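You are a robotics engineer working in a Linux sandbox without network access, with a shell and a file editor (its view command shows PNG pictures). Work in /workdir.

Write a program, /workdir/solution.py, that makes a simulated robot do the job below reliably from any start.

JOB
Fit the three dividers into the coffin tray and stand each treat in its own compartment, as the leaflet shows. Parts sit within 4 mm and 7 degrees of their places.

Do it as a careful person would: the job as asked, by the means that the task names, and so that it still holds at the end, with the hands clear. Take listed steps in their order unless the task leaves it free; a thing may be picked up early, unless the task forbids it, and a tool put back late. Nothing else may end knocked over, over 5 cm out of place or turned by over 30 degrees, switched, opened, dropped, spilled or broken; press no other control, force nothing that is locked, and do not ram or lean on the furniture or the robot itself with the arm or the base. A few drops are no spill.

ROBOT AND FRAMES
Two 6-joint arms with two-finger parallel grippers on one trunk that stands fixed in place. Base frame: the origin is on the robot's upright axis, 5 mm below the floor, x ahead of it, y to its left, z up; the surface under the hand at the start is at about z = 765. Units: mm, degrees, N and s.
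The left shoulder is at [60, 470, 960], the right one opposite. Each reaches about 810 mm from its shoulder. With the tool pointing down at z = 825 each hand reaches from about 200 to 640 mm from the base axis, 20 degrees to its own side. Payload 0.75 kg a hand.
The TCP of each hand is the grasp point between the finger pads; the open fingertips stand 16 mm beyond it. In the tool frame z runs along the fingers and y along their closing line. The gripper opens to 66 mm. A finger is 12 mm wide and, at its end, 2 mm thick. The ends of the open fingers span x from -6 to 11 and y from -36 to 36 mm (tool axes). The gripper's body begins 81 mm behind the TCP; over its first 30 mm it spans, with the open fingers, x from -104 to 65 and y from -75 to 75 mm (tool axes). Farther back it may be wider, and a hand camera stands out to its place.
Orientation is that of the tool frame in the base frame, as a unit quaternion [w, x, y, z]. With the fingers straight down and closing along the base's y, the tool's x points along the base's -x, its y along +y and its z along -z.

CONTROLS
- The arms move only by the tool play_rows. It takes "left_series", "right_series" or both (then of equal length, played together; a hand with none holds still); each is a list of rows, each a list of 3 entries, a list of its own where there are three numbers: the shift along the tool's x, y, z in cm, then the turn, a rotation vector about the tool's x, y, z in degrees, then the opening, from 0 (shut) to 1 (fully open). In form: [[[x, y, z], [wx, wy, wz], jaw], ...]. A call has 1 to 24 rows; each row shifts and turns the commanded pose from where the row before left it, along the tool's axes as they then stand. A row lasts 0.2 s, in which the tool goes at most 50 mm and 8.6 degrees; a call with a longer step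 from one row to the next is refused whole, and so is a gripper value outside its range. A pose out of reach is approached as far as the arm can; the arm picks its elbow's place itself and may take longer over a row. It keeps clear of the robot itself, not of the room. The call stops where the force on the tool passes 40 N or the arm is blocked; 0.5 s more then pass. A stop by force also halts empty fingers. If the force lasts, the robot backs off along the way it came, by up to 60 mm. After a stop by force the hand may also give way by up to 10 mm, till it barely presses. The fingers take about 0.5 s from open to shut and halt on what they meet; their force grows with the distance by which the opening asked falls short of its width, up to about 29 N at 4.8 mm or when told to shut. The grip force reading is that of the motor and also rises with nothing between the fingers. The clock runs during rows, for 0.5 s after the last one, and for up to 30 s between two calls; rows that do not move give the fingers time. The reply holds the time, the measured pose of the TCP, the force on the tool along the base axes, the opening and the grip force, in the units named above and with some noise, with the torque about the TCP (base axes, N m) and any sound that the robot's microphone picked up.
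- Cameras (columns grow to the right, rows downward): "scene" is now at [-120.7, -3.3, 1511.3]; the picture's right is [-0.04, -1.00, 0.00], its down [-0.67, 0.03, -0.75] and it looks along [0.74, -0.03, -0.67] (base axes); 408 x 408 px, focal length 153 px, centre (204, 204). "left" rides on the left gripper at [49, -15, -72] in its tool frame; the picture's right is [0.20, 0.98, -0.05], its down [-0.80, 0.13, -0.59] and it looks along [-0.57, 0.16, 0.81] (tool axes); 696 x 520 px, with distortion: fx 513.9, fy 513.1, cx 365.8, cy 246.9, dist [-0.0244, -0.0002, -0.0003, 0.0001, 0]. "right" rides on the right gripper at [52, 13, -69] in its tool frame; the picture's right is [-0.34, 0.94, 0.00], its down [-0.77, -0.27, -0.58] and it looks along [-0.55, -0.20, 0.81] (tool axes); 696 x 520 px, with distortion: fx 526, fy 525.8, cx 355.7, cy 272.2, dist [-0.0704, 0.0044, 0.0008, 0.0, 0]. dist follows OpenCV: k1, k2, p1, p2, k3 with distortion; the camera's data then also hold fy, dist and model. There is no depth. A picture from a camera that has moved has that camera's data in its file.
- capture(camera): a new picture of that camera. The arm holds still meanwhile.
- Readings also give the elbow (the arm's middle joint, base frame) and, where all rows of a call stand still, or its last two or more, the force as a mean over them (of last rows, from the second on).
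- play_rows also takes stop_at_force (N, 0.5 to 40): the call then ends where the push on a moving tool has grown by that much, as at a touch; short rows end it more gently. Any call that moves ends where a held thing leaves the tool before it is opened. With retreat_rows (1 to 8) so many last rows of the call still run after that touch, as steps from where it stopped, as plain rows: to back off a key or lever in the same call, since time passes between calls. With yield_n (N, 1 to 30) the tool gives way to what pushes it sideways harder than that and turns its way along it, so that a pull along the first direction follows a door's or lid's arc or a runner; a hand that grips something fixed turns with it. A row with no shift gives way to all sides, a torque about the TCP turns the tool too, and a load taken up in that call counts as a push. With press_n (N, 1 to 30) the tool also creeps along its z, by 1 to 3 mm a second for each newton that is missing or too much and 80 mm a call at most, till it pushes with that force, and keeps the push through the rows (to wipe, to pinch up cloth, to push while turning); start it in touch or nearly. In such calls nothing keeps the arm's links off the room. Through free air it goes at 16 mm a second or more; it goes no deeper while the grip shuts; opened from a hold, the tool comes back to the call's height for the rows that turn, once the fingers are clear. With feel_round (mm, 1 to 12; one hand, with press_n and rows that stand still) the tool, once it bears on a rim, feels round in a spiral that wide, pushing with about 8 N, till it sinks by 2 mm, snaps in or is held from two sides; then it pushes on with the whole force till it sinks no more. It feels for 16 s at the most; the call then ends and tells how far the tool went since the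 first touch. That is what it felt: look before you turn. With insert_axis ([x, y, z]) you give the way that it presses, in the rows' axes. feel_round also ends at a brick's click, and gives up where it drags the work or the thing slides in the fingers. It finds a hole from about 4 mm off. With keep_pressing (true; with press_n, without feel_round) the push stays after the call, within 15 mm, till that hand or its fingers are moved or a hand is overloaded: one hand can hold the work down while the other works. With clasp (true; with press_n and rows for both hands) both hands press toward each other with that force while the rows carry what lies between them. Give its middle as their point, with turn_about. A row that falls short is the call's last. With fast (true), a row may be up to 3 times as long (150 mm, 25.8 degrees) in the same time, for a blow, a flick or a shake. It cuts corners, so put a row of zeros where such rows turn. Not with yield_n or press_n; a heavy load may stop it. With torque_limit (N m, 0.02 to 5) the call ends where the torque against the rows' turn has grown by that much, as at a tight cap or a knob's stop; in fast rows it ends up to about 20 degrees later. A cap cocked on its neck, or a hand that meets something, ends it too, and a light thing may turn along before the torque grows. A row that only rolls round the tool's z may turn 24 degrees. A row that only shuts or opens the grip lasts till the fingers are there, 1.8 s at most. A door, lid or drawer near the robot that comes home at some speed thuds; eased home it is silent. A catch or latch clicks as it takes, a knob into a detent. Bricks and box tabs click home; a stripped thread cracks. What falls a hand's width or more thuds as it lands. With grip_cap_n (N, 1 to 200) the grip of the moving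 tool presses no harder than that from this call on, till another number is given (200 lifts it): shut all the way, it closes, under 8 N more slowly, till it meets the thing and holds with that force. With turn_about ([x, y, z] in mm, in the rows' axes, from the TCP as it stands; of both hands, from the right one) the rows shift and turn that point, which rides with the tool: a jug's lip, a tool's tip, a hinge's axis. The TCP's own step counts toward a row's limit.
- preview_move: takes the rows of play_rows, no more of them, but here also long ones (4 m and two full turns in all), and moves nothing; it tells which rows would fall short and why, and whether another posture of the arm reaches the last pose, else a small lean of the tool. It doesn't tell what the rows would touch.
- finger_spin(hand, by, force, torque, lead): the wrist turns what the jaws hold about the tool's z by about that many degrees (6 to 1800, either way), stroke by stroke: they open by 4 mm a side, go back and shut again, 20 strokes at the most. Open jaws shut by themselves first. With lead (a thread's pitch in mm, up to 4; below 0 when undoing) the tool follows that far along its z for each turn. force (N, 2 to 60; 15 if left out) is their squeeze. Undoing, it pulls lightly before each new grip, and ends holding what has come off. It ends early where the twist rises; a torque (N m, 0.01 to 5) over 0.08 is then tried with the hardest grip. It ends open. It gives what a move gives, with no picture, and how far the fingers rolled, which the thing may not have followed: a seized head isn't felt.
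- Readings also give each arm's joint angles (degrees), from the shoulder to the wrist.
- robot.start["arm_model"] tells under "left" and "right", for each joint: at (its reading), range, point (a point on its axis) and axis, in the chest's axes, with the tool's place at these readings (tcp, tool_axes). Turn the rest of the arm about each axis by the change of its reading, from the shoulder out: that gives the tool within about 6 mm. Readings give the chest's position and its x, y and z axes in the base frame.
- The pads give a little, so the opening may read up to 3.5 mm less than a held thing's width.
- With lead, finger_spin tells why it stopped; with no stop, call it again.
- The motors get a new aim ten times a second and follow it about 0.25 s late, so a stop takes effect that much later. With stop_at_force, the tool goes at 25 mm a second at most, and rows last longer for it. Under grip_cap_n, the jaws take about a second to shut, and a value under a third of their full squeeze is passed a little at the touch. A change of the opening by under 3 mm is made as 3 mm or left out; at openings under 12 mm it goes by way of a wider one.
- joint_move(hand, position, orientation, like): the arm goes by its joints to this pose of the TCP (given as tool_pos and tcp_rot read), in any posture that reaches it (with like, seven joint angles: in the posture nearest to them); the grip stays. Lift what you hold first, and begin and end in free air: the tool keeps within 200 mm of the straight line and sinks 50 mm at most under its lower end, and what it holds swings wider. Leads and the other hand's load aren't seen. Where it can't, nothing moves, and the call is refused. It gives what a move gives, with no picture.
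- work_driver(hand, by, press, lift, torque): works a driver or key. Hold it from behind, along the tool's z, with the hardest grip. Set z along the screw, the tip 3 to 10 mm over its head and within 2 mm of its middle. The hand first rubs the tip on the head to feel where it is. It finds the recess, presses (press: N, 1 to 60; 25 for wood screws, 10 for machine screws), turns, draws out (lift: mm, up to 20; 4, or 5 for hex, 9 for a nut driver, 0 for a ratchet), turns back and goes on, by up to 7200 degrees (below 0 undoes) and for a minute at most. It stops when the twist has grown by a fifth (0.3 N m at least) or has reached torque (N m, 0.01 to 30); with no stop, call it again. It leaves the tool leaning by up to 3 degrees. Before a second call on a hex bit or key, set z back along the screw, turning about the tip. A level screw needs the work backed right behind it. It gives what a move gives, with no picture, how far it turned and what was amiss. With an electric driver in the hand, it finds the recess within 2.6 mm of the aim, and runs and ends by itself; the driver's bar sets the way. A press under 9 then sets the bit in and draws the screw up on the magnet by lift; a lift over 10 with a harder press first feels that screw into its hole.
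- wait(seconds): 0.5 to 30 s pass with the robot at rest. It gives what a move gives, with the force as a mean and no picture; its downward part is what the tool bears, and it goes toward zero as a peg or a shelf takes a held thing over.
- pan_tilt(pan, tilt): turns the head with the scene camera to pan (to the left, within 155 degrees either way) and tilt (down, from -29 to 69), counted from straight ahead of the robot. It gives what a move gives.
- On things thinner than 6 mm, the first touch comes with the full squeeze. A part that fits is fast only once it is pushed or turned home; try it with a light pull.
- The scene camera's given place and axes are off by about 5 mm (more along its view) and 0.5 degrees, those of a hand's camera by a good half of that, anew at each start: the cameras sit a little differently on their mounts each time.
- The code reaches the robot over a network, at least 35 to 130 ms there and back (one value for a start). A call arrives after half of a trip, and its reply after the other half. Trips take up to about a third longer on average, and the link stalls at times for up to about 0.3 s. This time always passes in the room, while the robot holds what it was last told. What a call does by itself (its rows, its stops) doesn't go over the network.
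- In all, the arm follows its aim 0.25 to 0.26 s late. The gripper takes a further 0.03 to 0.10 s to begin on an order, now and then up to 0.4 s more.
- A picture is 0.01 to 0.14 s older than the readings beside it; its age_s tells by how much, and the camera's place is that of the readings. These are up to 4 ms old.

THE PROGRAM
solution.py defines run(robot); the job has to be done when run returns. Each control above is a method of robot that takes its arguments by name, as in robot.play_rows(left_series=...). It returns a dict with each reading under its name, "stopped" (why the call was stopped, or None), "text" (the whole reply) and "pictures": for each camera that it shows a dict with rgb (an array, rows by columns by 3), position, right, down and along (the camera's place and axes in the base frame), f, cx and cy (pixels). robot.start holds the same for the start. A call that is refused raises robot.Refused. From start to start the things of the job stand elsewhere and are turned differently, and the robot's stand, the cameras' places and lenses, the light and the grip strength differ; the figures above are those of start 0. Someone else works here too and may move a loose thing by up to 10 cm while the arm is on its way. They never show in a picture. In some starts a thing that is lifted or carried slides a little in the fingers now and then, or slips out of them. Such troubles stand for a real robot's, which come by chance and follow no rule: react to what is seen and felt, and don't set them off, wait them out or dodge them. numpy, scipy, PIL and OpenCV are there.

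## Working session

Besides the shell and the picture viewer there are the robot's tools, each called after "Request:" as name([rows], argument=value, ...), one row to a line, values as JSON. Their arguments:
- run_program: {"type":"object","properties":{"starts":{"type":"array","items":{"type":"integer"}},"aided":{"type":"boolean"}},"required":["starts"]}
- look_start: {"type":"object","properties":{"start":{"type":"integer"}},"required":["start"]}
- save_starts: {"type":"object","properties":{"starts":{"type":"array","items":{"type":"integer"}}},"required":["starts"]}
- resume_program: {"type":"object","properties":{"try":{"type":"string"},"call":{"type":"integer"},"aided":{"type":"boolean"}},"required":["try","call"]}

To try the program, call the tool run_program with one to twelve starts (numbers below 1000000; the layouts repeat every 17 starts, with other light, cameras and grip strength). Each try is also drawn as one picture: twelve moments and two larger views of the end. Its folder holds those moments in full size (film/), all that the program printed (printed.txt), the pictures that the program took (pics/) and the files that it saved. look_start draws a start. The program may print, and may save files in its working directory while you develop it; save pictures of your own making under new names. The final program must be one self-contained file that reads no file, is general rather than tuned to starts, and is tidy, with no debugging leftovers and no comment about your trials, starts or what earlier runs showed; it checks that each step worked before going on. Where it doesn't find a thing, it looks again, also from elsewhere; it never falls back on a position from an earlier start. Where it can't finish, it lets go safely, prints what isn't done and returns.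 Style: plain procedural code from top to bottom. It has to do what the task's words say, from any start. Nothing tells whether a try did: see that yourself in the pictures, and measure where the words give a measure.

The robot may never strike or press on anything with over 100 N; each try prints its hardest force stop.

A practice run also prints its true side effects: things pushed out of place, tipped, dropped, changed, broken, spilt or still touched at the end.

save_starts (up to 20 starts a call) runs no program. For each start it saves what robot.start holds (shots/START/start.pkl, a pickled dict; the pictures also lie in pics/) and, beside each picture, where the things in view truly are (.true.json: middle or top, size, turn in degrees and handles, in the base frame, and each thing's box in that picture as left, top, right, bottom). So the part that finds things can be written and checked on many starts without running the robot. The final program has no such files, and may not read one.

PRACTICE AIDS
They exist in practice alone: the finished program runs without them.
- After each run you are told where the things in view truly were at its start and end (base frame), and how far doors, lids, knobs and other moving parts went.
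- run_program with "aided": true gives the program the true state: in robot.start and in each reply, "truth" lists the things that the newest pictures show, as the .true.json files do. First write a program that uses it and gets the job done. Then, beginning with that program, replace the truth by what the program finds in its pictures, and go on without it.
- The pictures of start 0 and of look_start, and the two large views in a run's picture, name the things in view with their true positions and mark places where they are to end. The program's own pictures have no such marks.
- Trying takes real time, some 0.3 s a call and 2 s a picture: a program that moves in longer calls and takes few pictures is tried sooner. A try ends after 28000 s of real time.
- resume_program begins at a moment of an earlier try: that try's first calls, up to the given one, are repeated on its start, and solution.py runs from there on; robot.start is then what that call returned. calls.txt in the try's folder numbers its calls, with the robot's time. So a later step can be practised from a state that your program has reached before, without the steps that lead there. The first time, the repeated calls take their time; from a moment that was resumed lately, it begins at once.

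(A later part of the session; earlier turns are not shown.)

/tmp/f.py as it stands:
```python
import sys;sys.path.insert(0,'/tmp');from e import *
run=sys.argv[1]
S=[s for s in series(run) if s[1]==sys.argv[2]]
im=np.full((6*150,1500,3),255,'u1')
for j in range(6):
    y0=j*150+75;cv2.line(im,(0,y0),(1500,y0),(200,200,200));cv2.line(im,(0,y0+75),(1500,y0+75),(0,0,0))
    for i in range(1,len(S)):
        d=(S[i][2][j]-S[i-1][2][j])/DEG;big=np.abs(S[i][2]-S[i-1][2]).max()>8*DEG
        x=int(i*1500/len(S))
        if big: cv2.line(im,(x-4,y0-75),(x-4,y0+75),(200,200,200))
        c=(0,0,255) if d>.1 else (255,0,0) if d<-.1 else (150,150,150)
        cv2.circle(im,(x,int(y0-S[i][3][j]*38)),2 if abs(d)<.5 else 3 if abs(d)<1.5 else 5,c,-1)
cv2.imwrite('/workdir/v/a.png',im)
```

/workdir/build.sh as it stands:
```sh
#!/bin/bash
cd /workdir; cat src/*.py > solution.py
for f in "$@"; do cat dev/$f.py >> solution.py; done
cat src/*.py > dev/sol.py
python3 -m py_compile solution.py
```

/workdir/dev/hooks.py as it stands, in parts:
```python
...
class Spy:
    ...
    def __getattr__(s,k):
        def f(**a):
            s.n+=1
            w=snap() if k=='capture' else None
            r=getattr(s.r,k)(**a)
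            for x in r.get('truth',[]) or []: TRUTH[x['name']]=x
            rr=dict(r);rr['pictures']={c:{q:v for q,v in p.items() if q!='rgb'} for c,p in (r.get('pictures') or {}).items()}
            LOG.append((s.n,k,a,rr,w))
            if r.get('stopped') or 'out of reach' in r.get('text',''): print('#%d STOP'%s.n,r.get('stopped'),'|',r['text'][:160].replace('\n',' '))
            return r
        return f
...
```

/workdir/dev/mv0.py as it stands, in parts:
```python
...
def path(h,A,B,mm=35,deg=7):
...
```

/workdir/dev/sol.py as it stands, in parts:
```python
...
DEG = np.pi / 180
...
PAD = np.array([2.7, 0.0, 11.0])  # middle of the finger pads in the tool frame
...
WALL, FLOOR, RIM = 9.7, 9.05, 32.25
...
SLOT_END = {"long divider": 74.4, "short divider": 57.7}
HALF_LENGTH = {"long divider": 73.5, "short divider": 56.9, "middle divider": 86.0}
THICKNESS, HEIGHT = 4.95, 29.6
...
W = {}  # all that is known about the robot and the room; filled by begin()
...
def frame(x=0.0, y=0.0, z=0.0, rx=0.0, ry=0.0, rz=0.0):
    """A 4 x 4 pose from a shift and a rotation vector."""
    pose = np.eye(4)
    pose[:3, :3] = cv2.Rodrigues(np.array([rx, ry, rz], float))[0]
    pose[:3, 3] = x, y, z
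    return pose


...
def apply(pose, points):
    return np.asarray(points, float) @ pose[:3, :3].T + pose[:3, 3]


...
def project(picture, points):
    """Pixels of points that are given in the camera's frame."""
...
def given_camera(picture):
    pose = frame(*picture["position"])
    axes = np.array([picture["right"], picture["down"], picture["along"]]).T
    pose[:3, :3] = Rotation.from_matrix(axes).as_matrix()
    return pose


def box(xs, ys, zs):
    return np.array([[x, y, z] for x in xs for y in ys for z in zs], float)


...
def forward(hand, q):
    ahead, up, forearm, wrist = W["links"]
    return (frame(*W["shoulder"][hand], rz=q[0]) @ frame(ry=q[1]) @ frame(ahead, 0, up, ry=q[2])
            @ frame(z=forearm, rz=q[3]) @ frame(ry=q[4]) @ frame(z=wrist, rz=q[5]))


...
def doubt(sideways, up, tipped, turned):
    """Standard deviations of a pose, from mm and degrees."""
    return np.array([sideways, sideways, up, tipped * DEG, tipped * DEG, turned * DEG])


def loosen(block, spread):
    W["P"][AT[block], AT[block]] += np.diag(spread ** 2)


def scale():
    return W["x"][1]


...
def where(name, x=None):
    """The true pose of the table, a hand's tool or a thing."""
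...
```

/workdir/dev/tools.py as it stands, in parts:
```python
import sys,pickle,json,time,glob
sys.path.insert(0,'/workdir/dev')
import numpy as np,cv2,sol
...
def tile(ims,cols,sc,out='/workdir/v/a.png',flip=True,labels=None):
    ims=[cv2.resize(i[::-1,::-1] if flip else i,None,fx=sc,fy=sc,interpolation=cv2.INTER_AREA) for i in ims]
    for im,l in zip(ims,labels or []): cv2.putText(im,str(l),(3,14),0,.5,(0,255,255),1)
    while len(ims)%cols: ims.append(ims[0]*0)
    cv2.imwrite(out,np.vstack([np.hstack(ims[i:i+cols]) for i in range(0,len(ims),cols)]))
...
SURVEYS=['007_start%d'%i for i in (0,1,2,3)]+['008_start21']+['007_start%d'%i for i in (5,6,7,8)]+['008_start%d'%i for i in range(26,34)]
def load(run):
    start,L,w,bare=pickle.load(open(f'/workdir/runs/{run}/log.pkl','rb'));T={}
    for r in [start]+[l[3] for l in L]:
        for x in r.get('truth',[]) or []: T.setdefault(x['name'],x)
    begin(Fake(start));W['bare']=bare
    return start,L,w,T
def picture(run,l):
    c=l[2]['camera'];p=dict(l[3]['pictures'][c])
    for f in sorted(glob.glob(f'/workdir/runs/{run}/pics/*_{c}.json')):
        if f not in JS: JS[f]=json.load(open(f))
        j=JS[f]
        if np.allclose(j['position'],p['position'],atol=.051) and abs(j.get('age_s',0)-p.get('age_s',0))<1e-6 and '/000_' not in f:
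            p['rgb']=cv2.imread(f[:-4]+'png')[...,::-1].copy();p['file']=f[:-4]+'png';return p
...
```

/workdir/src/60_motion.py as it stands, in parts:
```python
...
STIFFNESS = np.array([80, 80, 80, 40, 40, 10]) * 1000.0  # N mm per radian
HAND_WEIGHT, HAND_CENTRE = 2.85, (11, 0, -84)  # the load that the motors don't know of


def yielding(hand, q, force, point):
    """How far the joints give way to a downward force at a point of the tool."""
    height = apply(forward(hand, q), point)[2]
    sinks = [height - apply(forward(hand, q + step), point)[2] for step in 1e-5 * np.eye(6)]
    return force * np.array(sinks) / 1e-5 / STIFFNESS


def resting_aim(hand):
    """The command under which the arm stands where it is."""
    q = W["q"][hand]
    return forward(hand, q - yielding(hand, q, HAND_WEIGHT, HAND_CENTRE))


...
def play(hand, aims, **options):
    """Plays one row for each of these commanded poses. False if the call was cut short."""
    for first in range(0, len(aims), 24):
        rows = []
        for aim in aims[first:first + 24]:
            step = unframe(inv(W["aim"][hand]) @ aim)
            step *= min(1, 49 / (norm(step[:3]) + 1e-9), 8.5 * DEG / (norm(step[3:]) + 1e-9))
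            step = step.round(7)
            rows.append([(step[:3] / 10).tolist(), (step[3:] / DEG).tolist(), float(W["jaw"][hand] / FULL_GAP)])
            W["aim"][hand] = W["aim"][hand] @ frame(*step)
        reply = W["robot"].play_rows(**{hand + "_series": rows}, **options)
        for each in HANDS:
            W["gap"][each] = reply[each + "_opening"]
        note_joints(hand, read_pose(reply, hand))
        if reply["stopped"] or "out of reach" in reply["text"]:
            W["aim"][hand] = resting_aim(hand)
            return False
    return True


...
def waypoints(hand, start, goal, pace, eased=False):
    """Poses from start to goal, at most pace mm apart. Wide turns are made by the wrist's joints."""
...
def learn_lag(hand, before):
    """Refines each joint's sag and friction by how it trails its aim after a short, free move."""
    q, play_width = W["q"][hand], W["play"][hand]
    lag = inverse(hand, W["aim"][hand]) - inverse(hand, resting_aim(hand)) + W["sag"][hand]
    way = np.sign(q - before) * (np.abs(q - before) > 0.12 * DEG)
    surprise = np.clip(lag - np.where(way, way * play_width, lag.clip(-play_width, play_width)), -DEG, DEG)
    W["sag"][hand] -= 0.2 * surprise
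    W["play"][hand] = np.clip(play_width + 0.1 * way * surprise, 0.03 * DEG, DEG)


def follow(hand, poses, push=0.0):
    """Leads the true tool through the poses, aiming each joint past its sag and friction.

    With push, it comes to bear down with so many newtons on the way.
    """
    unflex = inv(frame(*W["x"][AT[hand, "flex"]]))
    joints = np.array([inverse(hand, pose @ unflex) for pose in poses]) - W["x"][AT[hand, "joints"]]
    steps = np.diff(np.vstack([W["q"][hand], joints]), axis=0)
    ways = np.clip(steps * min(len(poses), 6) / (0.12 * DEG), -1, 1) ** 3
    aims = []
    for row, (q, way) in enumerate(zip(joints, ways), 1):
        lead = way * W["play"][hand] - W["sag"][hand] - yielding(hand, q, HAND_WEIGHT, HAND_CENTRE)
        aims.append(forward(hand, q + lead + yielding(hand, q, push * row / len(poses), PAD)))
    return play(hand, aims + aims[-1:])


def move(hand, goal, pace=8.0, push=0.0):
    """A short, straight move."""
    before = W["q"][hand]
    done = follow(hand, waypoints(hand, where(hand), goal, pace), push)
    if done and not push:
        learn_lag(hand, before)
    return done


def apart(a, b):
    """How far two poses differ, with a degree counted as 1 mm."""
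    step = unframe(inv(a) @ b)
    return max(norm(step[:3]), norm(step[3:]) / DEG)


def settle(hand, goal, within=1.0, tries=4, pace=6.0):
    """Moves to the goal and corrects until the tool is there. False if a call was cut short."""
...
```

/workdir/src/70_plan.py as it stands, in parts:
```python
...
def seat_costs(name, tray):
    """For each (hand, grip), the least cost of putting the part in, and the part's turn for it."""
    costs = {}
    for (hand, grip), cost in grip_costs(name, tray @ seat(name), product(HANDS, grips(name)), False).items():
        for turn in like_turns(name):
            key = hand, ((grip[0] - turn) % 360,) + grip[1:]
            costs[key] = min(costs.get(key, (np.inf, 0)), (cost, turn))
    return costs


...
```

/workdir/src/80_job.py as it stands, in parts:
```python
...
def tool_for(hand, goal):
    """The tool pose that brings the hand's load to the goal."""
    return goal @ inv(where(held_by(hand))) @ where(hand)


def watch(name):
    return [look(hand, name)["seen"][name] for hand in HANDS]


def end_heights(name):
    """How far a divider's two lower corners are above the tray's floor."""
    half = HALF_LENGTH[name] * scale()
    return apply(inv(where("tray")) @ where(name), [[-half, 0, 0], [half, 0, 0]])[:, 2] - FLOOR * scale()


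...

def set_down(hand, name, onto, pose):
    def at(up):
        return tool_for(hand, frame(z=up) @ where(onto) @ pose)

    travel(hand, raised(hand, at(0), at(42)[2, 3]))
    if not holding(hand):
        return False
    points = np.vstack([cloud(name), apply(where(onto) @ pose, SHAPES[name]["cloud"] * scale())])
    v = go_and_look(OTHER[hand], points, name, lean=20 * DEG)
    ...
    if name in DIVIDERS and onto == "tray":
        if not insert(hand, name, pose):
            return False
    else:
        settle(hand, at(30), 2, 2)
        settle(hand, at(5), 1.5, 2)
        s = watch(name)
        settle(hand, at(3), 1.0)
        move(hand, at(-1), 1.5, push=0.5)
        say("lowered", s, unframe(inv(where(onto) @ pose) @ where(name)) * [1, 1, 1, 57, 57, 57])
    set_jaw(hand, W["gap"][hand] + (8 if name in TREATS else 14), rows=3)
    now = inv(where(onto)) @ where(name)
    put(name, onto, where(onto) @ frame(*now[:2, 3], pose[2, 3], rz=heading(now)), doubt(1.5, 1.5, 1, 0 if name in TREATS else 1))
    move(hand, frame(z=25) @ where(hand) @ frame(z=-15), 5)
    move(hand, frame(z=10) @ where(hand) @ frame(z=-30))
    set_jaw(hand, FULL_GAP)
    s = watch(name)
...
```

View /workdir/v/a.png

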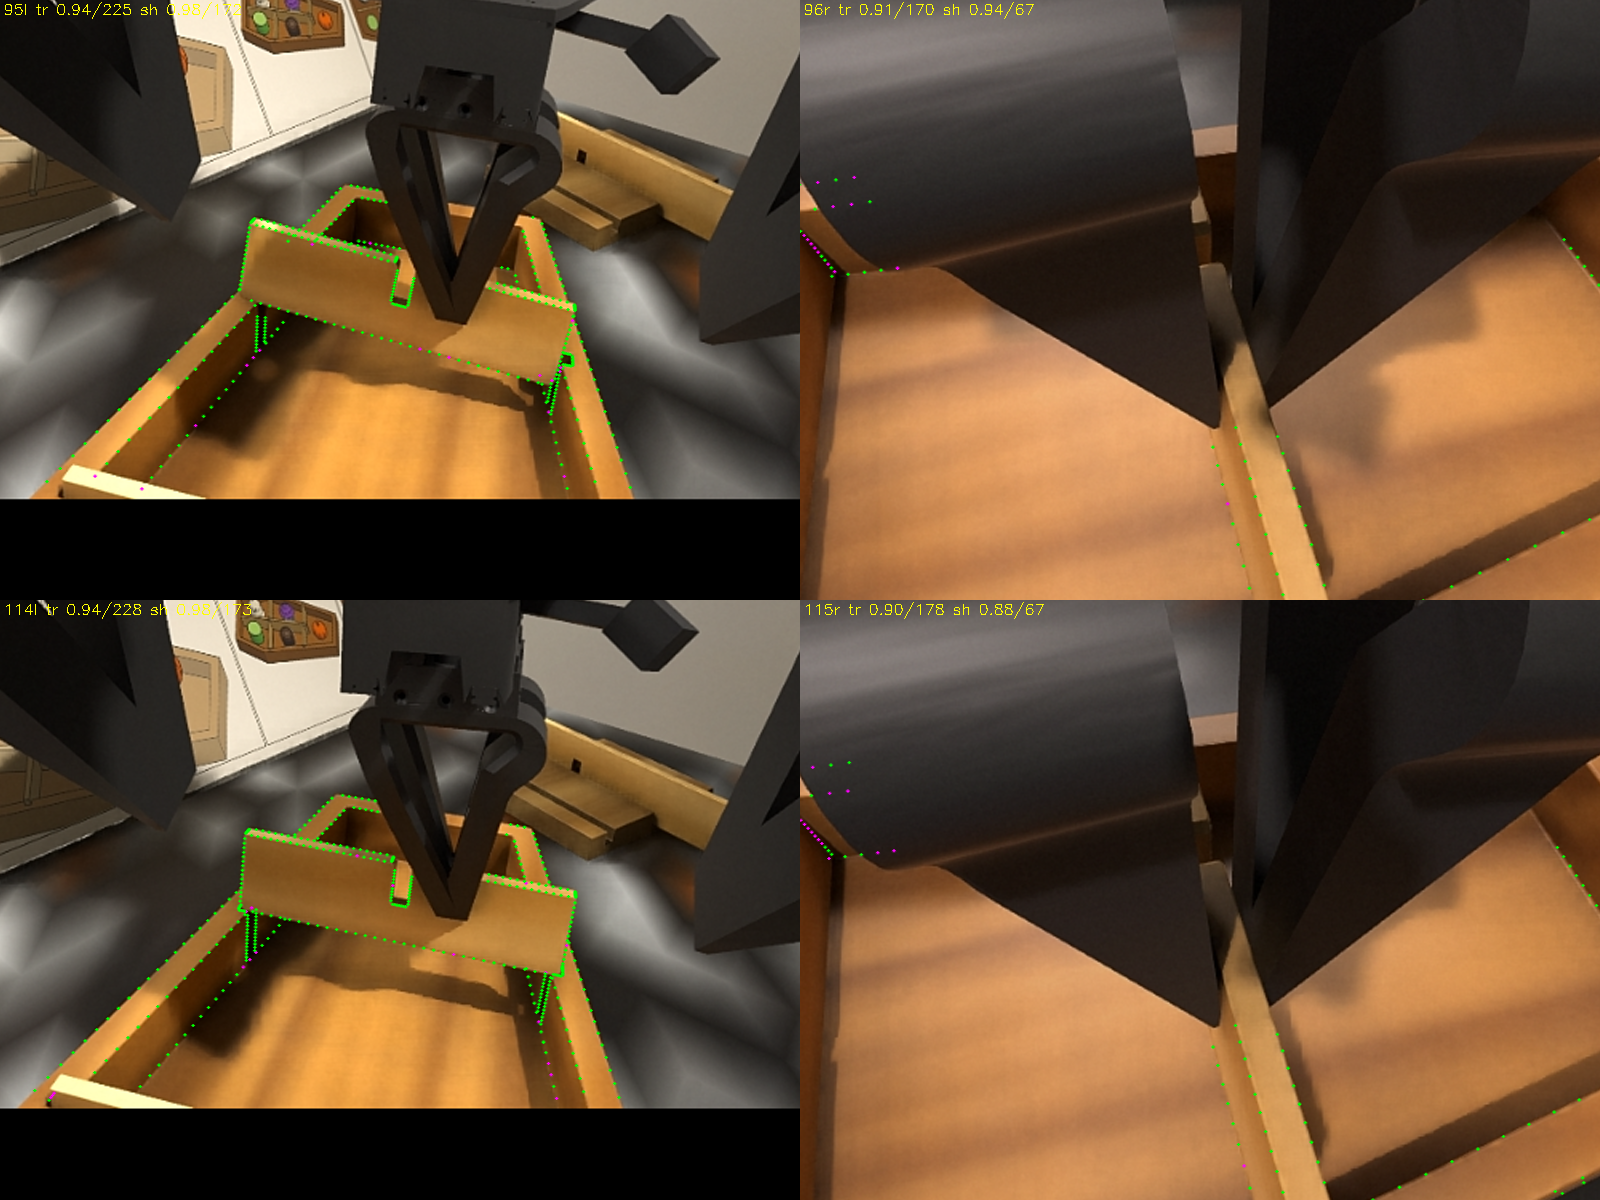

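```bash
cd /workdir && grep hover runs/010_start0/printed.txt; python3 - <<'E'
p='src/60_motion.py';s=open(p).read()
s=s.replace('''HAND_WEIGHT, HAND_CENTRE = 2.85, (11, 0, -84)  # the load that the motors don't know of
''','''HAND_LOAD = (0, 0, -2.85), (11, 0, -84)  # the weight that the motors don't allow for, and its place
''')
a=s.index('def yielding');b=s.index('def resting_aim')
s=s[:a]+'''def yielding(hand, q, force, point):
    """How far the joints give way to a force, in base axes, at a point of the tool."""
    work = np.array([apply(forward(hand, q + step), point) @ force for step in 1e-5 * np.eye(7, 6)])
    return (work[:6] - work[6]) / 1e-5 / STIFFNESS


'''+s[b:]
s=s.replace('HAND_WEIGHT, HAND_CENTRE','*HAND_LOAD')
s=s.replace('def follow(hand, poses, push=0.0):','def follow(hand, poses, push=(0, 0, 0), point=PAD):').replace('With push, it comes to bear down with so many newtons on the way.','With push, that point of the tool builds up this force on the way.')
s=s.replace('push * row / len(poses), PAD)','np.array(push) * min(1, 1.5 * row / len(poses)), point)')
s=s.replace('def move(hand, goal, pace=8.0, push=0.0):\n    """A short, straight move."""','def move(hand, goal, pace=8.0):\n    """A short, straight move through free air."""').replace('goal, pace), push)\n    if done and not push:','goal, pace))\n    if done:')
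s=s.replace('''def apart(''','''def press(hand, goal, push, point=PAD, rows=5):
    """A slow move in touch, which ends pushing with the given force."""
    poses = waypoints(hand, where(hand), goal, min(2.5, apart(where(hand), goal) / rows + 0.01))
    return follow(hand, poses, push, point)


def apart(''')
open(p,'w').write(s)
p='src/80_job.py';s=open(p).read()
a=s.index('def end_heights');b=s.index('def set_down')
s=s[:a]+'''def corners(name, goal):
    """How far a divider's two lower corners are from where they belong: along, aside and up."""
    ends = box(np.array([-1, 1]) * HALF_LENGTH[name] * scale(), (0,), (0,))
    return apply(inv(goal) @ where(name), ends) - ends


def jostled(name):
    loosen("tray", doubt(1.5, 0, 0, 0.7))
    loosen(name, np.array([1, 0.1, 1, 0.4 * DEG, 2 * DEG, 0.3 * DEG]))


def insert(hand, name, pose):
    def at(up, aside=0.0, roll=0.0):
        return tool_for(hand, where("tray") @ pose @ frame(0, aside, up, rx=roll))

    def errors():
        return (corners(name, where("tray") @ pose) - [0, 0, mouth]).T

    cross = name in SLOT_END
    mouth = (RIM - FLOOR if cross else HEIGHT) * scale()
    slant = (1.3, 9 * DEG) if cross else (0, 0)
    nudges = 0
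    for _ in range(12):
        if nudges == 0:
            settle(hand, at(mouth + 7, *slant), 1.5, 2)
            watch(name)
            settle(hand, at(mouth + 3, *slant), 1.0)
            press(hand, at(mouth - 2.5, *slant), (0, 0, -0.1))
        jostled(name)
        watch(name)
        along, aside, up = errors()
        say(name[:3], nudges, along[:1], aside, up)
        if up.max() < -1.8:
            break
        nudges += 1
        if nudges > 3 or abs(along[0]) > 2.8 or aside.min() < -1.2 or aside.max() > 4:
            nudges = 0
            continue
        stuck = np.clip(aside + 0.3, 0.1, 1) * np.where(up > -1.8, 1, 0.3)
        point = apply(inv(where(hand)) @ where(name), [HALF_LENGTH[name] * (stuck[1] - stuck[0]) / stuck.sum(), 0, 0])
        force = np.array([np.clip(-0.6 * along[0], -1, 1), -0.7 - 0.6 * nudges, -0.2 * nudges])
        press(hand, at(min(up.mean(), 0) + mouth - 4, -0.5, slant[1]), (where("tray") @ pose)[:3, :3] @ force, point, 9)
    else:
        return False
    if W.get("test"):
        return True
    for up, push in ((mouth - 13, 0.5), (-2, 2), (-2, 5)):
        press(hand, at(up), (0, 0, -push))
        jostled(name)
        s = watch(name)
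        say("down", s, *corners(name, where("tray") @ pose).T)
        if errors()[2].max() < 1 - mouth:
            break
    return True


'''+s[b:]
s=s.replace('move(hand, at(-1), 1.5, push=0.5)','press(hand, at(-1), (0, 0, -0.4), rows=3)')
open(p,'w').write(s)
E
cat > dev/instest.py <<'E'
_insert=insert
def insert(hand,name,pose):
    W['test']=1
    for k in range(3):
        _insert(hand,name,pose)
        move(hand,frame(z=15)@where(hand),3);jostled(name)
    W['test']=0
    return _insert(hand,name,pose)
STEPS=STEPS[:1]
_say=say
def say(*a):
    if a[0] in('lon','sho','FAILED'): _say(*a)
E
./build.sh hooks aided instest
```

```text
#52 hover [ 2.4  2.2 27.5  5.8 -0.8  0.6] swept [True, True] [ 0.2  0.5 18.4  5.8 -2.4 -0.1] [-7.7 -1.7]
#91 hover [ 0.5  2.7 27.3  6.2 -0.9  1. ] swept [True, True] [ 0.1  0.7 17.5  5.9 -1.1  0.2] [-6.7 -4.6]
#130 hover [ 0.9  0.3 33.1  0.2 -0.4 -0. ] swept [None, True] [-0.7 -1.7 19.6 -0.4  0.5  0.1] [-10.7  -9.1]
```

Request:
run_program(starts=[1,2,10], aided=true)

```text
start 1: the program ran to its end; ended at 280 s after 213 calls; force stops 0; side effects: none; picture: runs/011_start1/film.png
truly, at the start (base frame, mm): coffin tray middle [468.0, -138.0, 774.0], turned -69.0 degrees; long cross divider middle [469.0, -422.0, 778.0], turned 160.0 degrees; short cross divider middle [485.0, -343.0, 778.0], turned 160.0 degrees; middle divider middle [471.0, -380.0, 778.0], turned 160.0 degrees; meringue ghost middle [553.0, 84.0, 790.0], turned -81.0 degrees; lime marshmallow middle [424.0, 108.0, 784.0], turned 169.0 degrees; mini cupcake middle [420.0, 50.0, 789.0], turned -84.0 degrees; cobweb brownie middle [554.0, 158.0, 781.0], turned -71.0 degrees; pumpkin cake middle [488.0, 108.0, 786.0], turned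 17.0 degrees; white serving slab middle [481.0, 110.0, 762.0], turned -77.0 degrees; divider holder middle [471.0, -380.0, 765.0], turned -110.0 degrees; sweets board leaflet middle [730.0, -299.0, 891.0], turned -94.0 degrees
truly, at the end (base frame, mm): coffin tray middle [456.0, -131.0, 774.0], turned -70.0 degrees; long cross divider middle [439.0, -85.0, 781.0], turned -160.0 degrees; short cross divider middle [468.0, -167.0, 781.0], turned 20.0 degrees; middle divider middle [470.0, -381.0, 778.0], turned 160.0 degrees; lime marshmallow middle [424.0, 108.0, 784.0], turned 169.0 degrees; mini cupcake middle [420.0, 50.0, 789.0], turned -84.0 degrees; cobweb brownie middle [554.0, 158.0, 781.0], turned -71.0 degrees; pumpkin cake middle [488.0, 108.0, 786.0], turned 17.0 degrees; divider holder middle [470.0, -381.0, 765.0], turned -110.0 degrees; pizza box lid middle [598.0, 453.0, 796.0], turned to -0.0 degrees (shut 0.0, open 125.0); pizza box middle [582.0, 454.0, 778.0], turned 87.0 degrees
truly, parts that move: pizza box lid turns from 0 (shut) to 125 (open) degrees: -0 at the start, -0 to -0 on the way, -0 at the end; straw box flap turns from 0 (shut) to 88 (open) degrees: 0 at the start, 0 to 0 on the way, 0 at the end
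#52 lon 0 [0.2] [1.8 1.3] [0.2 0.6]
#55 lon 1 [-0.5] [ 0.1 -0. ] [-1.7 -2.2]
#58 lon 2 [-0.] [0.3 0.4] [-4.  -4.4]
#69 lon 0 [-0.8] [1.1 1.2] [-0.3 -0.1]
#72 lon 1 [0.6] [0.4 0.2] [-3.4 -2.5]
#83 lon 0 [-1.] [1.4 0.6] [0.5 0. ]
#86 lon 1 [0.6] [0.6 0.2] [-4.2 -3.5]
#98 lon 0 [-0.3] [0.3 0.9] [-1.5  0.2]
#101 lon 1 [-0.5] [ 0.1 -0. ] [-1.3 -1.9]
#104 lon 2 [0.2] [0.5 0.4] [-4.7 -4.4]
#147 sho 0 [-0.4] [2.4 2.1] [0.4 0.8]
#150 sho 1 [0.8] [ 0.5 -0.1] [-0.1  0.1]
#153 sho 2 [-0.3] [-0.   0.3] [-3.3 -3.9]
#163 sho 0 [-0.1] [0.6 0.4] [-0.2 -0.4]
#166 sho 1 [0.6] [-0.2  0.2] [-2.2 -2. ]
#176 sho 0 [-0.4] [2. 2.] [0.  0.4]
#179 sho 1 [1.6] [-0.3  0. ] [-1.2  0.3]
#182 sho 2 [-0.5] [0.1 0.5] [-4.2 -4.5]
#194 sho 0 [-0.8] [2.1 1.6] [0.2 0.4]
#197 sho 1 [0.5] [-0.   0.5] [-3.8 -4.2]
VERDICT FAIL lon 0.5/0/0 sho 1.1/0/0 mid 283.2/130/0 mar 172.9/0/0 gho 161.7/11/0 bro 320.8/0/0 cup 177.7/0/0 pum 314.3/0/0
cpu 14 calls 213

start 2: the program ran to its end; ended at 352 s after 407 calls; force stops 5, the hardest at 43 N; side effects: coffin long is still touched; picture: runs/011_start2/film.png
truly, at the start (base frame, mm): coffin tray middle [547.0, -45.0, 769.0], turned -79.0 degrees; long cross divider middle [524.0, -280.0, 774.0], turned -160.0 degrees; short cross divider middle [554.0, -365.0, 774.0], turned 20.0 degrees; middle divider middle [539.0, -322.0, 774.0], turned 20.0 degrees; meringue ghost middle [521.0, 283.0, 787.0], turned -30.0 degrees; lime marshmallow middle [585.0, 235.0, 779.0], turned 96.0 degrees; mini cupcake middle [527.0, 189.0, 785.0], turned -8.0 degrees; cobweb brownie middle [653.0, 230.0, 776.0], turned 27.0 degrees; pumpkin cake middle [650.0, 292.0, 781.0], turned -51.0 degrees; divider holder middle [539.0, -322.0, 759.0], turned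 110.0 degrees; sweets board leaflet middle [788.0, -201.0, 876.0], turned -89.0 degrees; pizza box lid middle [594.0, 538.0, 792.0], turned to -0.0 degrees (shut 0.0, open 125.0); pizza box middle [576.0, 537.0, 773.0], turned 92.0 degrees
truly, at the end (base frame, mm): coffin tray middle [534.0, -131.0, 769.0], turned -86.0 degrees; long cross divider middle [251.0, -472.0, 1037.0], turned -179.0 degrees; short cross divider middle [547.0, -390.0, 774.0], turned 16.0 degrees; middle divider middle [535.0, -347.0, 774.0], turned 16.0 degrees; meringue ghost middle [521.0, 283.0, 787.0], turned -30.0 degrees; lime marshmallow middle [585.0, 235.0, 779.0], turned 96.0 degrees; mini cupcake middle [527.0, 189.0, 785.0], turned -8.0 degrees; cobweb brownie middle [653.0, 230.0, 776.0], turned 27.0 degrees; pumpkin cake middle [650.0, 292.0, 781.0], turned -51.0 degrees; divider holder middle [535.0, -348.0, 759.0], turned 105.0 degrees; pizza box lid middle [594.0, 538.0, 792.0], turned to -0.0 degrees (shut 0.0, open 125.0); pizza box middle [576.0, 537.0, 773.0], turned 92.0 degrees
truly, parts that move: pizza box lid turns from 0 (shut) to 125 (open) degrees: -0 at the start, -0 to -0 on the way, -0 at the end; straw box flap turns from 0 (shut) to 88 (open) degrees: 0 at the start, 0 to 0 on the way, 0 at the end
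left_o
#343 STOP None | time: 298.7 left_tool_pos: [432.2, 94.9, 915.2] left_tcp_rot: [0.21, 0.48, 0.838, -0.149] left_ft_force: [0.5, -0.4, 0.6] left_torque: [0.03, 0.02, 0.0] left_op
#345 lon 0 [8.7] [5.1 6.5] [0.4 4.1]
#346 STOP None | time: 299.9 left_tool_pos: [432.2, 94.9, 915.2] left_tcp_rot: [0.21, 0.48, 0.838, -0.149] left_ft_force: [-0.2, -0.4, 0.2] left_torque: [0.05, 0.06, 0.01] left_
#349 STOP None | time: 301.0 left_tool_pos: [432.2, 94.9, 915.2] left_tcp_rot: [0.21, 0.48, 0.838, -0.149] left_ft_force: [0.9, -0.4, 0.0] left_torque: [0.04, 0.07, 0.01] left_o
#350 STOP None | time: 301.8 left_tool_pos: [432.2, 94.9, 915.2] left_tcp_rot: [0.21, 0.48, 0.838, -0.149] left_ft_force: [-0.2, -1.3, 0.8] left_torque: [0.03, 0.02, 0.0] left_o
#352 lon 0 [9.1] [5.5 7. ] [1.2 3.4]
#353 STOP None | time: 302.9 left_tool_pos: [432.2, 94.9, 915.2] left_tcp_rot: [0.21, 0.48, 0.838, -0.149] left_ft_force: [0.6, -0.3, -0.4] left_torque: [0.05, 0.04, 0.02] left_
#356 STOP None | time: 304.1 left_tool_pos: [432.2, 94.9, 915.2] left_tcp_rot: [0.21, 0.48, 0.838, -0.149] left_ft_force: [0.4, -1.0, 0.2] left_torque: [0.06, 0.04, 0.0] left_op
#357 STOP None | time: 304.9 left_tool_pos: [432.2, 94.9, 915.2] left_tcp_rot: [0.21, 0.48, 0.838, -0.149] left_ft_force: [-0.5, -0.9, 0.2] left_torque: [0.07, 0.02, 0.01] left_
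#359 lon 0 [9.1] [6.2 6.6] [1.1 3.6]
#360 STOP None | time: 306.0 left_tool_pos: [432.2, 94.9, 915.2] left_tcp_rot: [0.21, 0.48, 0.838, -0.149] left_ft_force: [0.6, -0.1, 0.0] left_torque: [0.05, 0.04, 0.05] left_o
#363 STOP None | time: 307.2 left_tool_pos: [432.2, 94.9, 915.2] left_tcp_rot: [0.21, 0.48, 0.838, -0.149] left_ft_force: [0.4, -1.8, 0.1] left_torque: [0.07, 0.05, 0.0] left_op
#364 STOP stopped in row 2 (right hand): the force on the tool passed its limit at 43 N (the readings are from after the stop); the commanded pose is now the measured one | time: 308.3 left_tool_pos: [432.2, 94.9, 915.2] left_tcp_rot: [0.21, 0.48, 0.838, -0.149] left_ft_force: [1.1, -0.5, 0.2] left_torque: [0.01, 0.0, 0.0] left_ope
#366 lon 0 [8.8] [5.6 6. ] [1.2 4.9]
#375 lon 0 [-2.6] [ 3.4 -1. ] [1.3 0.5]
#378 lon 1 [-2.5] [-0.6 -1.3] [1.2 1.3]
#388 lon 0 [-1.6] [1.3 1.1] [ 2.2 -0.3]
#391 lon 1 [-1.5] [ 1.1 -0.4] [0.3 1.8]
#394 lon 2 [3.1] [-9.2 -7.7] [1.5 1.6]
#402 lon 0 [-0.1] [1.3 1.3] [1.  0.9]
#403 FAILED long divider
VERDICT FAIL lon 535.4/3/26 sho 216.6/12/0 mid 254.3/102/0 mar 290.0/0/0 gho 321.8/56/0 bro 389.0/0/0 cup 314.9/0/0 pum 524.5/0/0
cpu 30 calls 407

start 10: the program ran to its end; ended at 291 s after 228 calls; force stops 0; side effects: none; picture: runs/011_start10/film.png
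truly, at the start (base frame, mm): coffin tray middle [487.0, 73.0, 784.0], turned -87.0 degrees; long cross divider middle [557.0, 293.0, 789.0], turned -175.0 degrees; short cross divider middle [550.0, 379.0, 789.0], turned -175.0 degrees; middle divider middle [554.0, 336.0, 789.0], turned -175.0 degrees; meringue ghost middle [511.0, -238.0, 801.0], turned -84.0 degrees; lime marshmallow middle [386.0, -135.0, 794.0], turned 65.0 degrees; mini cupcake middle [522.0, -167.0, 800.0], turned -135.0 degrees; cobweb brownie middle [465.0, -209.0, 791.0], turned -111.0 degrees; pumpkin cake middle [367.0, -236.0, 796.0], turned 29.0 degrees; white serving slab middle [456.0, -192.0, 772.0], turned -96.0 degrees; sweets board leaflet middle [740.0, -82.0, 900.0], turned -90.0 degrees
truly, at the end (base frame, mm): coffin tray middle [483.0, 68.0, 784.0], turned -87.0 degrees; long cross divider middle [479.0, 122.0, 792.0], turned 3.0 degrees; short cross divider middle [485.0, 27.0, 792.0], turned -177.0 degrees; middle divider middle [553.0, 338.0, 789.0], turned -175.0 degrees; meringue ghost middle [511.0, -238.0, 801.0], turned -84.0 degrees; lime marshmallow middle [386.0, -135.0, 794.0], turned 65.0 degrees; mini cupcake middle [522.0, -167.0, 800.0], turned -135.0 degrees; cobweb brownie middle [465.0, -209.0, 791.0], turned -111.0 degrees; pumpkin cake middle [419.0, -193.0, 796.0], turned 28.0 degrees; divider holder middle [553.0, 338.0, 775.0], turned -85.0 degrees; pizza box lid middle [562.0, 661.0, 808.0], turned to -0.0 degrees (shut 0.0, open 125.0); pizza box middle [545.0, 660.0, 789.0], turned 91.0 degrees; white serving slab middle [456.0, -192.0, 772.0], turned -96.0 degrees
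truly, parts that move: pizza box lid turns from 0 (shut) to 125 (open) degrees: -0 at the start, -0 to -0 on the way, -0 at the end; straw box flap turns from 0 (shut) to 88 (open) degrees: 0 at the start, 0 to 0 on the way, 0 at the end
#52 lon 0 [0.8] [1.4 0.7] [0.6 0.2]
#55 lon 1 [-0.3] [0.2 0.6] [-4.8 -4.5]
#67 lon 0 [-1.] [2.2 2.5] [0.7 0.5]
#70 lon 1 [1.5] [-0.4 -0.4] [-0.6  0.3]
#73 lon 2 [-0.9] [0.2 0.3] [-4.3 -3.3]
#85 lon 0 [-1.] [1.6 0.9] [0.3 0.2]
#88 lon 1 [2.8] [-0.6 -0.9] [-0.1  1. ]
#91 lon 2 [-0.7] [ 0.1 -2.6] [-3.1  0.9]
#99 lon 0 [-0.6] [1.3 1.2] [0.6 0.1]
#102 lon 1 [0.7] [ 0.1 -0.1] [-3.9 -2.2]
#112 lon 0 [-0.1] [0.9 0.6] [0.4 0.2]
#115 lon 1 [-0.5] [0.1 0.4] [-3.4 -4.8]
#158 sho 0 [0.6] [2.7 1.6] [0.1 0.5]
#161 sho 1 [0.4] [-1.  -1.1] [-0.7 -0.9]
#164 sho 2 [-0.4] [-0.3 -0.5] [-5. -5.]
#176 sho 0 [1.1] [0.3 0.5] [-0.4 -0.1]
#179 sho 1 [-0.4] [-0.9 -1.1] [-2.3 -2.1]
#189 sho 0 [0.] [1.4 0.5] [-0.3 -0.1]
#192 sho 1 [-0.4] [ 0.2 -0.3] [-0.3 -0. ]
#195 sho 2 [0.1] [-0.4 -0.6] [-6.2 -5.6]
#207 sho 0 [-1.3] [2.2 1.9] [ 0.2 -0. ]
#210 sho 1 [-0.6] [0.8 0.4] [-0.2 -0.3]
#213 sho 2 [0.2] [-0.2 -0.7] [-3.9 -3.8]
VERDICT FAIL lon 1.5/0/0 sho 0.7/0/0 mid 243.9/88/0 mar 297.1/0/0 gho 396.8/2/0 bro 280.7/0/0 cup 241.8/0/0 pum 187.1/0/0
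cpu 16 calls 228
```

```bash
cd /workdir && python3 - <<'E'
p='dev/hooks.py';s=open(p).read()
s=s.replace("""r.get('stopped'),'|',r['text'][:160].replace('\\n',' '))""","""str(r.get('stopped'))[:110],[x[x.find('(')-7:][:130] for x in r['text'].split('\\n') if 'out of reach' in x])""");open(p,'w').write(s)
E
cat > /tmp/c.py <<'E'
import sys;sys.path.insert(0,'/workdir/dev')
from tools import *
start,L,w,T=load('011_start2');k=0
for l in L:
    if l[1]!='play_rows': continue
    t=[x[x.find('(')-7:][:150] for x in l[3]['text'].split('\n') if 'reach' in x]
    if t or l[3]['stopped']: k+=1
    if k and k<9 or l[3]['stopped']: print(l[0],l[3]['right_joint angles'],l[3]['right_ft_force'],t,str(l[3]['stopped'])[:20])
E
python3 /tmp/c.py; grep -v STOP runs/011_start2/printed.txt | head -12
```

```text
57 [51.2, 71.0, 0.0, 25.7, -30.5, 66.4, 47.9] [3.6, 2.9, 3.1] [' row 4 (row 4: joint 2 at its end (1 is at the shoulder); short by 5.0 mm and 1.0 degrees)'] None
58 [51.5, 70.1, 0.0, 28.0, -32.0, 64.8, 48.7] [7.1, 6.9, 6.5] [' row 2 (row 2: joint 2 at its end (1 is at the shoulder); short by 4.0 mm and 0.0 degrees)'] None
61 [51.5, 69.9, 0.0, 28.5, -32.4, 64.4, 49.1] [5.0, 5.8, 8.1] [' row 1 (row 1: joint 2 at its end (1 is at the shoulder); short by 8.0 mm and 1.0 degrees)'] None
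64 [51.6, 69.5, 0.0, 29.6, -32.9, 63.6, 49.3] [5.9, 5.7, 11.7] [' row 1 (row 1: joint 2 at its end (1 is at the shoulder); short by 8.0 mm and 1.0 degrees)'] None
65 [51.7, 69.0, 0.0, 30.8, -33.5, 62.8, 49.7] [-1.4, -3.3, 11.5] [' row 1 (row 1: joint 2 at its end (1 is at the shoulder); short by 7.0 mm and 1.0 degrees)'] None
68 [51.8, 69.2, 0.0, 30.5, -33.7, 63.0, 49.7] [2.7, 2.7, 11.9] [' row 1 (row 1: joint 2 at its end (1 is at the shoulder); short by 8.0 mm and 1.0 degrees)'] None
71 [51.8, 68.7, 0.0, 31.7, -34.2, 62.2, 50.1] [1.6, 0.0, 16.1] [' row 1 (row 1: joint 2 at its end (1 is at the shoulder); short by 6.0 mm and 1.0 degrees)'] None
72 [51.9, 68.1, 0.0, 32.9, -34.6, 61.3, 50.3] [6.7, 5.1, 16.4] [' row 1 (row 1: joint 2 at its end (1 is at the shoulder); short by 7.0 mm and 1.0 degrees)'] None
124 [53.2, 65.4, 0.0, 44.6, -44.5, 53.5, 57.6] [0.0, 0.0, 3.2] [' row 1 (row 1: joint 2 at its end (1 is at the shoulder); short by 9.0 mm and 1.0 degrees)'] stopped in row 2 (ri
190 [51.7, 65.1, 0.0, 47.3, -51.4, 52.9, 71.9] [-3.2, -4.8, 1.9] [' row 1 (row 1: joint 2 at its end (1 is at the shoulder); short by 20.0 mm and 4.0 degrees)'] stopped in row 2 (ri
272 [49.7, 65.6, 0.0, 41.2, -35.6, 59.6, 57.5] [-1.8, -1.0, 4.3] [' row 1 (row 1: joint 2 at its end (1 is at the shoulder); short by 19.0 mm and 3.0 degrees)'] stopped in row 2 (ri
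293 [49.2, 66.0, 0.0, 38.9, -31.6, 65.3, 52.5] [2.5, 3.2, -1.5] [' row 1 (row 1: joint 2 at its end (1 is at the shoulder); short by 16.0 mm and 3.0 degrees)'] stopped in row 2 (ri
364 [46.4, 65.7, 0.0, 38.7, -29.1, 67.8, 52.5] [-4.1, -2.9, 3.0] [' row 1 (row 1: joint 2 at its end (1 is at the shoulder); short by 7.0 mm and 1.0 degrees)'] stopped in row 2 (ri
#52 lon 0 [55.4] [45.4 44.5] [-8.  15.2]
#60 lon 0 [41.7] [34.  31.4] [-23.2  13. ]
#67 lon 0 [41.6] [33.8 30. ] [-24.1  12.8]
#74 lon 0 [41.] [33.9 30.3] [-24.5  12.6]
#81 lon 0 [41.3] [33.7 30.3] [-23.8  12.5]
#88 lon 0 [42.4] [32.9 29.7] [-23.6  13. ]
#95 lon 0 [44.] [34.9 32.1] [-30.8  11.6]
#102 lon 0 [41.1] [33.9 32.3] [-24.8  11.1]
#109 lon 0 [43.8] [35.3 34.4] [-31.    5.1]
#116 lon 0 [41.5] [33.1 34.8] [-23.9   3.1]
#123 lon 0 [42.3] [33.9 32.4] [-24.8  12.6]
#130 lon 0 [11.8] [16.6 12.9] [-19.7  -4.7]
```

```bash
cd /workdir && cat >> /tmp/c.py <<'E'
last=None
for l in L[:70]:
    for x in l[3].get('truth',[]):
        if x['name']=='coffin tray' and x['centre']!=last: last=x['centre'];print(l[0],l[1],last,x['yaw'])
print([(l[0],l[2]['camera'][0]) for l in L[25:56] if l[1]=='capture'])
E
python3 /tmp/c.py | tail -n +14; python3 dev/show.py 011_start2 lon 0.76 3 43 44 47 48 51 52
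```

```text
1 play_rows [547.0, -45.0, 769.0] -79.0
[(29, 'r'), (31, 'r'), (39, 'l'), (40, 'r'), (43, 'l'), (44, 'r'), (51, 'l'), (52, 'r'), (55, 'l'), (56, 'r')]
```

View /workdir/v/a.png

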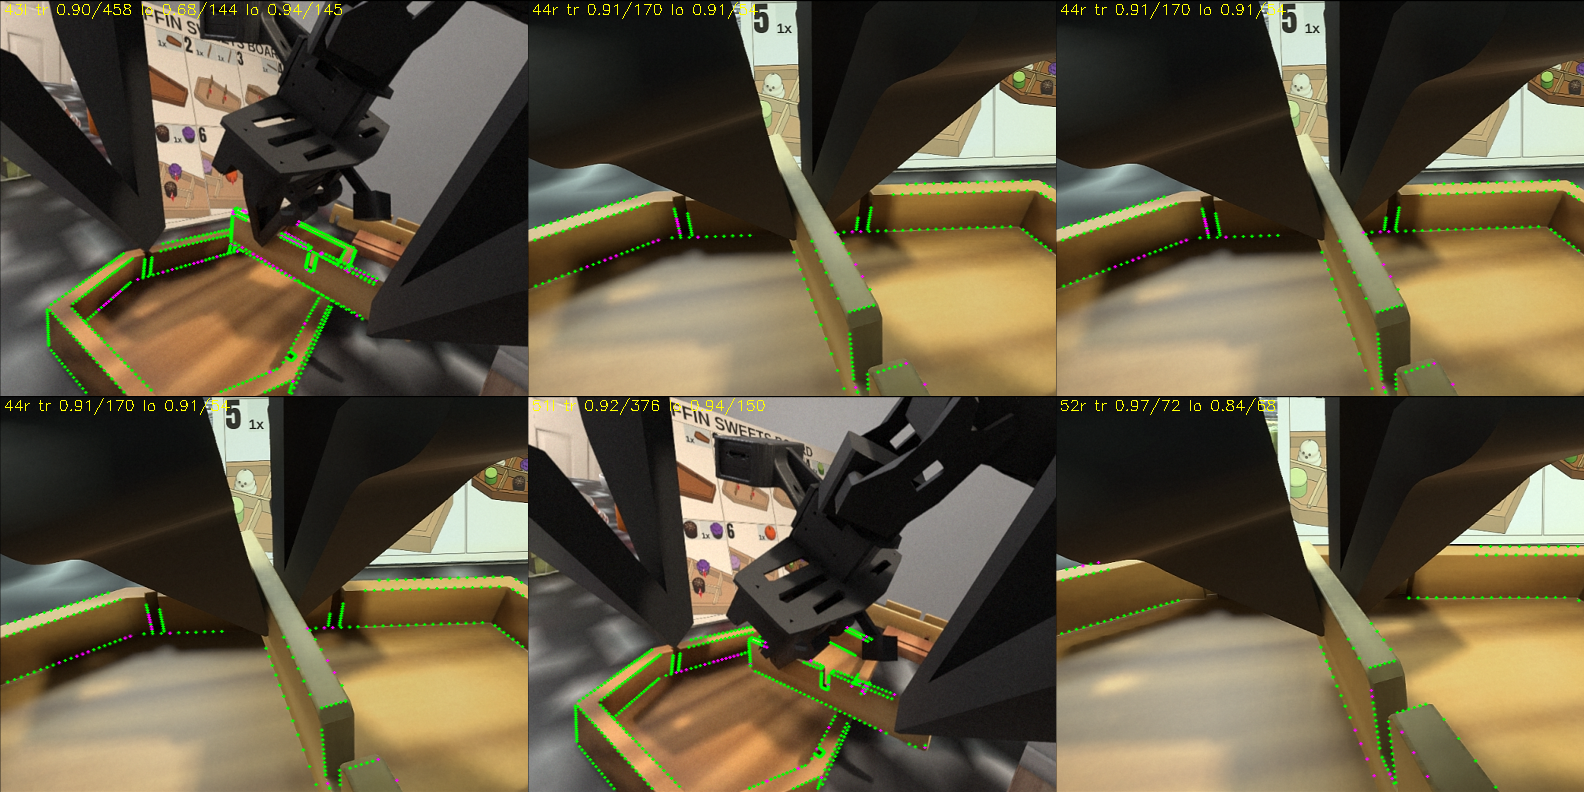

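```bash
cd /workdir && python3 - <<'E'
p='src/70_plan.py';s=open(p).read()
s=s.replace('key = hand, ((grip[0] - turn) % 360,) + grip[1:]','key = hand, ((grip[0] - turn) % 360, grip[1], -grip[2] if turn else grip[2])');open(p,'w').write(s)
p='src/60_motion.py';s=open(p).read()
s=s.replace('W["sag"][hand] -= 0.2 * surprise','W["sag"][hand] = np.clip(W["sag"][hand] - 0.2 * surprise, -0.7 * DEG, 0.7 * DEG)');open(p,'w').write(s)
E
cat > /tmp/c.py <<'E'
import sys;sys.path.insert(0,'/workdir/dev')
from tools import *
ims=[]
for run in SURVEYS:
    start,L,w,T=load(run);p=picture(run,L[3])
    X,Y=np.meshgrid(np.arange(850,190,-3.),np.arange(600,-600,-3.),indexing='ij')
    uv=project(p,apply(inv(given_camera(p)),np.stack([X,Y,X*0+760],-1))).astype('f4')
    ims.append(cv2.remap(p['rgb'][...,::-1].copy(),uv,None,cv2.INTER_CUBIC))
tile(ims,4,1,flip=False,labels=range(17))
E
python3 /tmp/c.py
```

```text
(no output)
```

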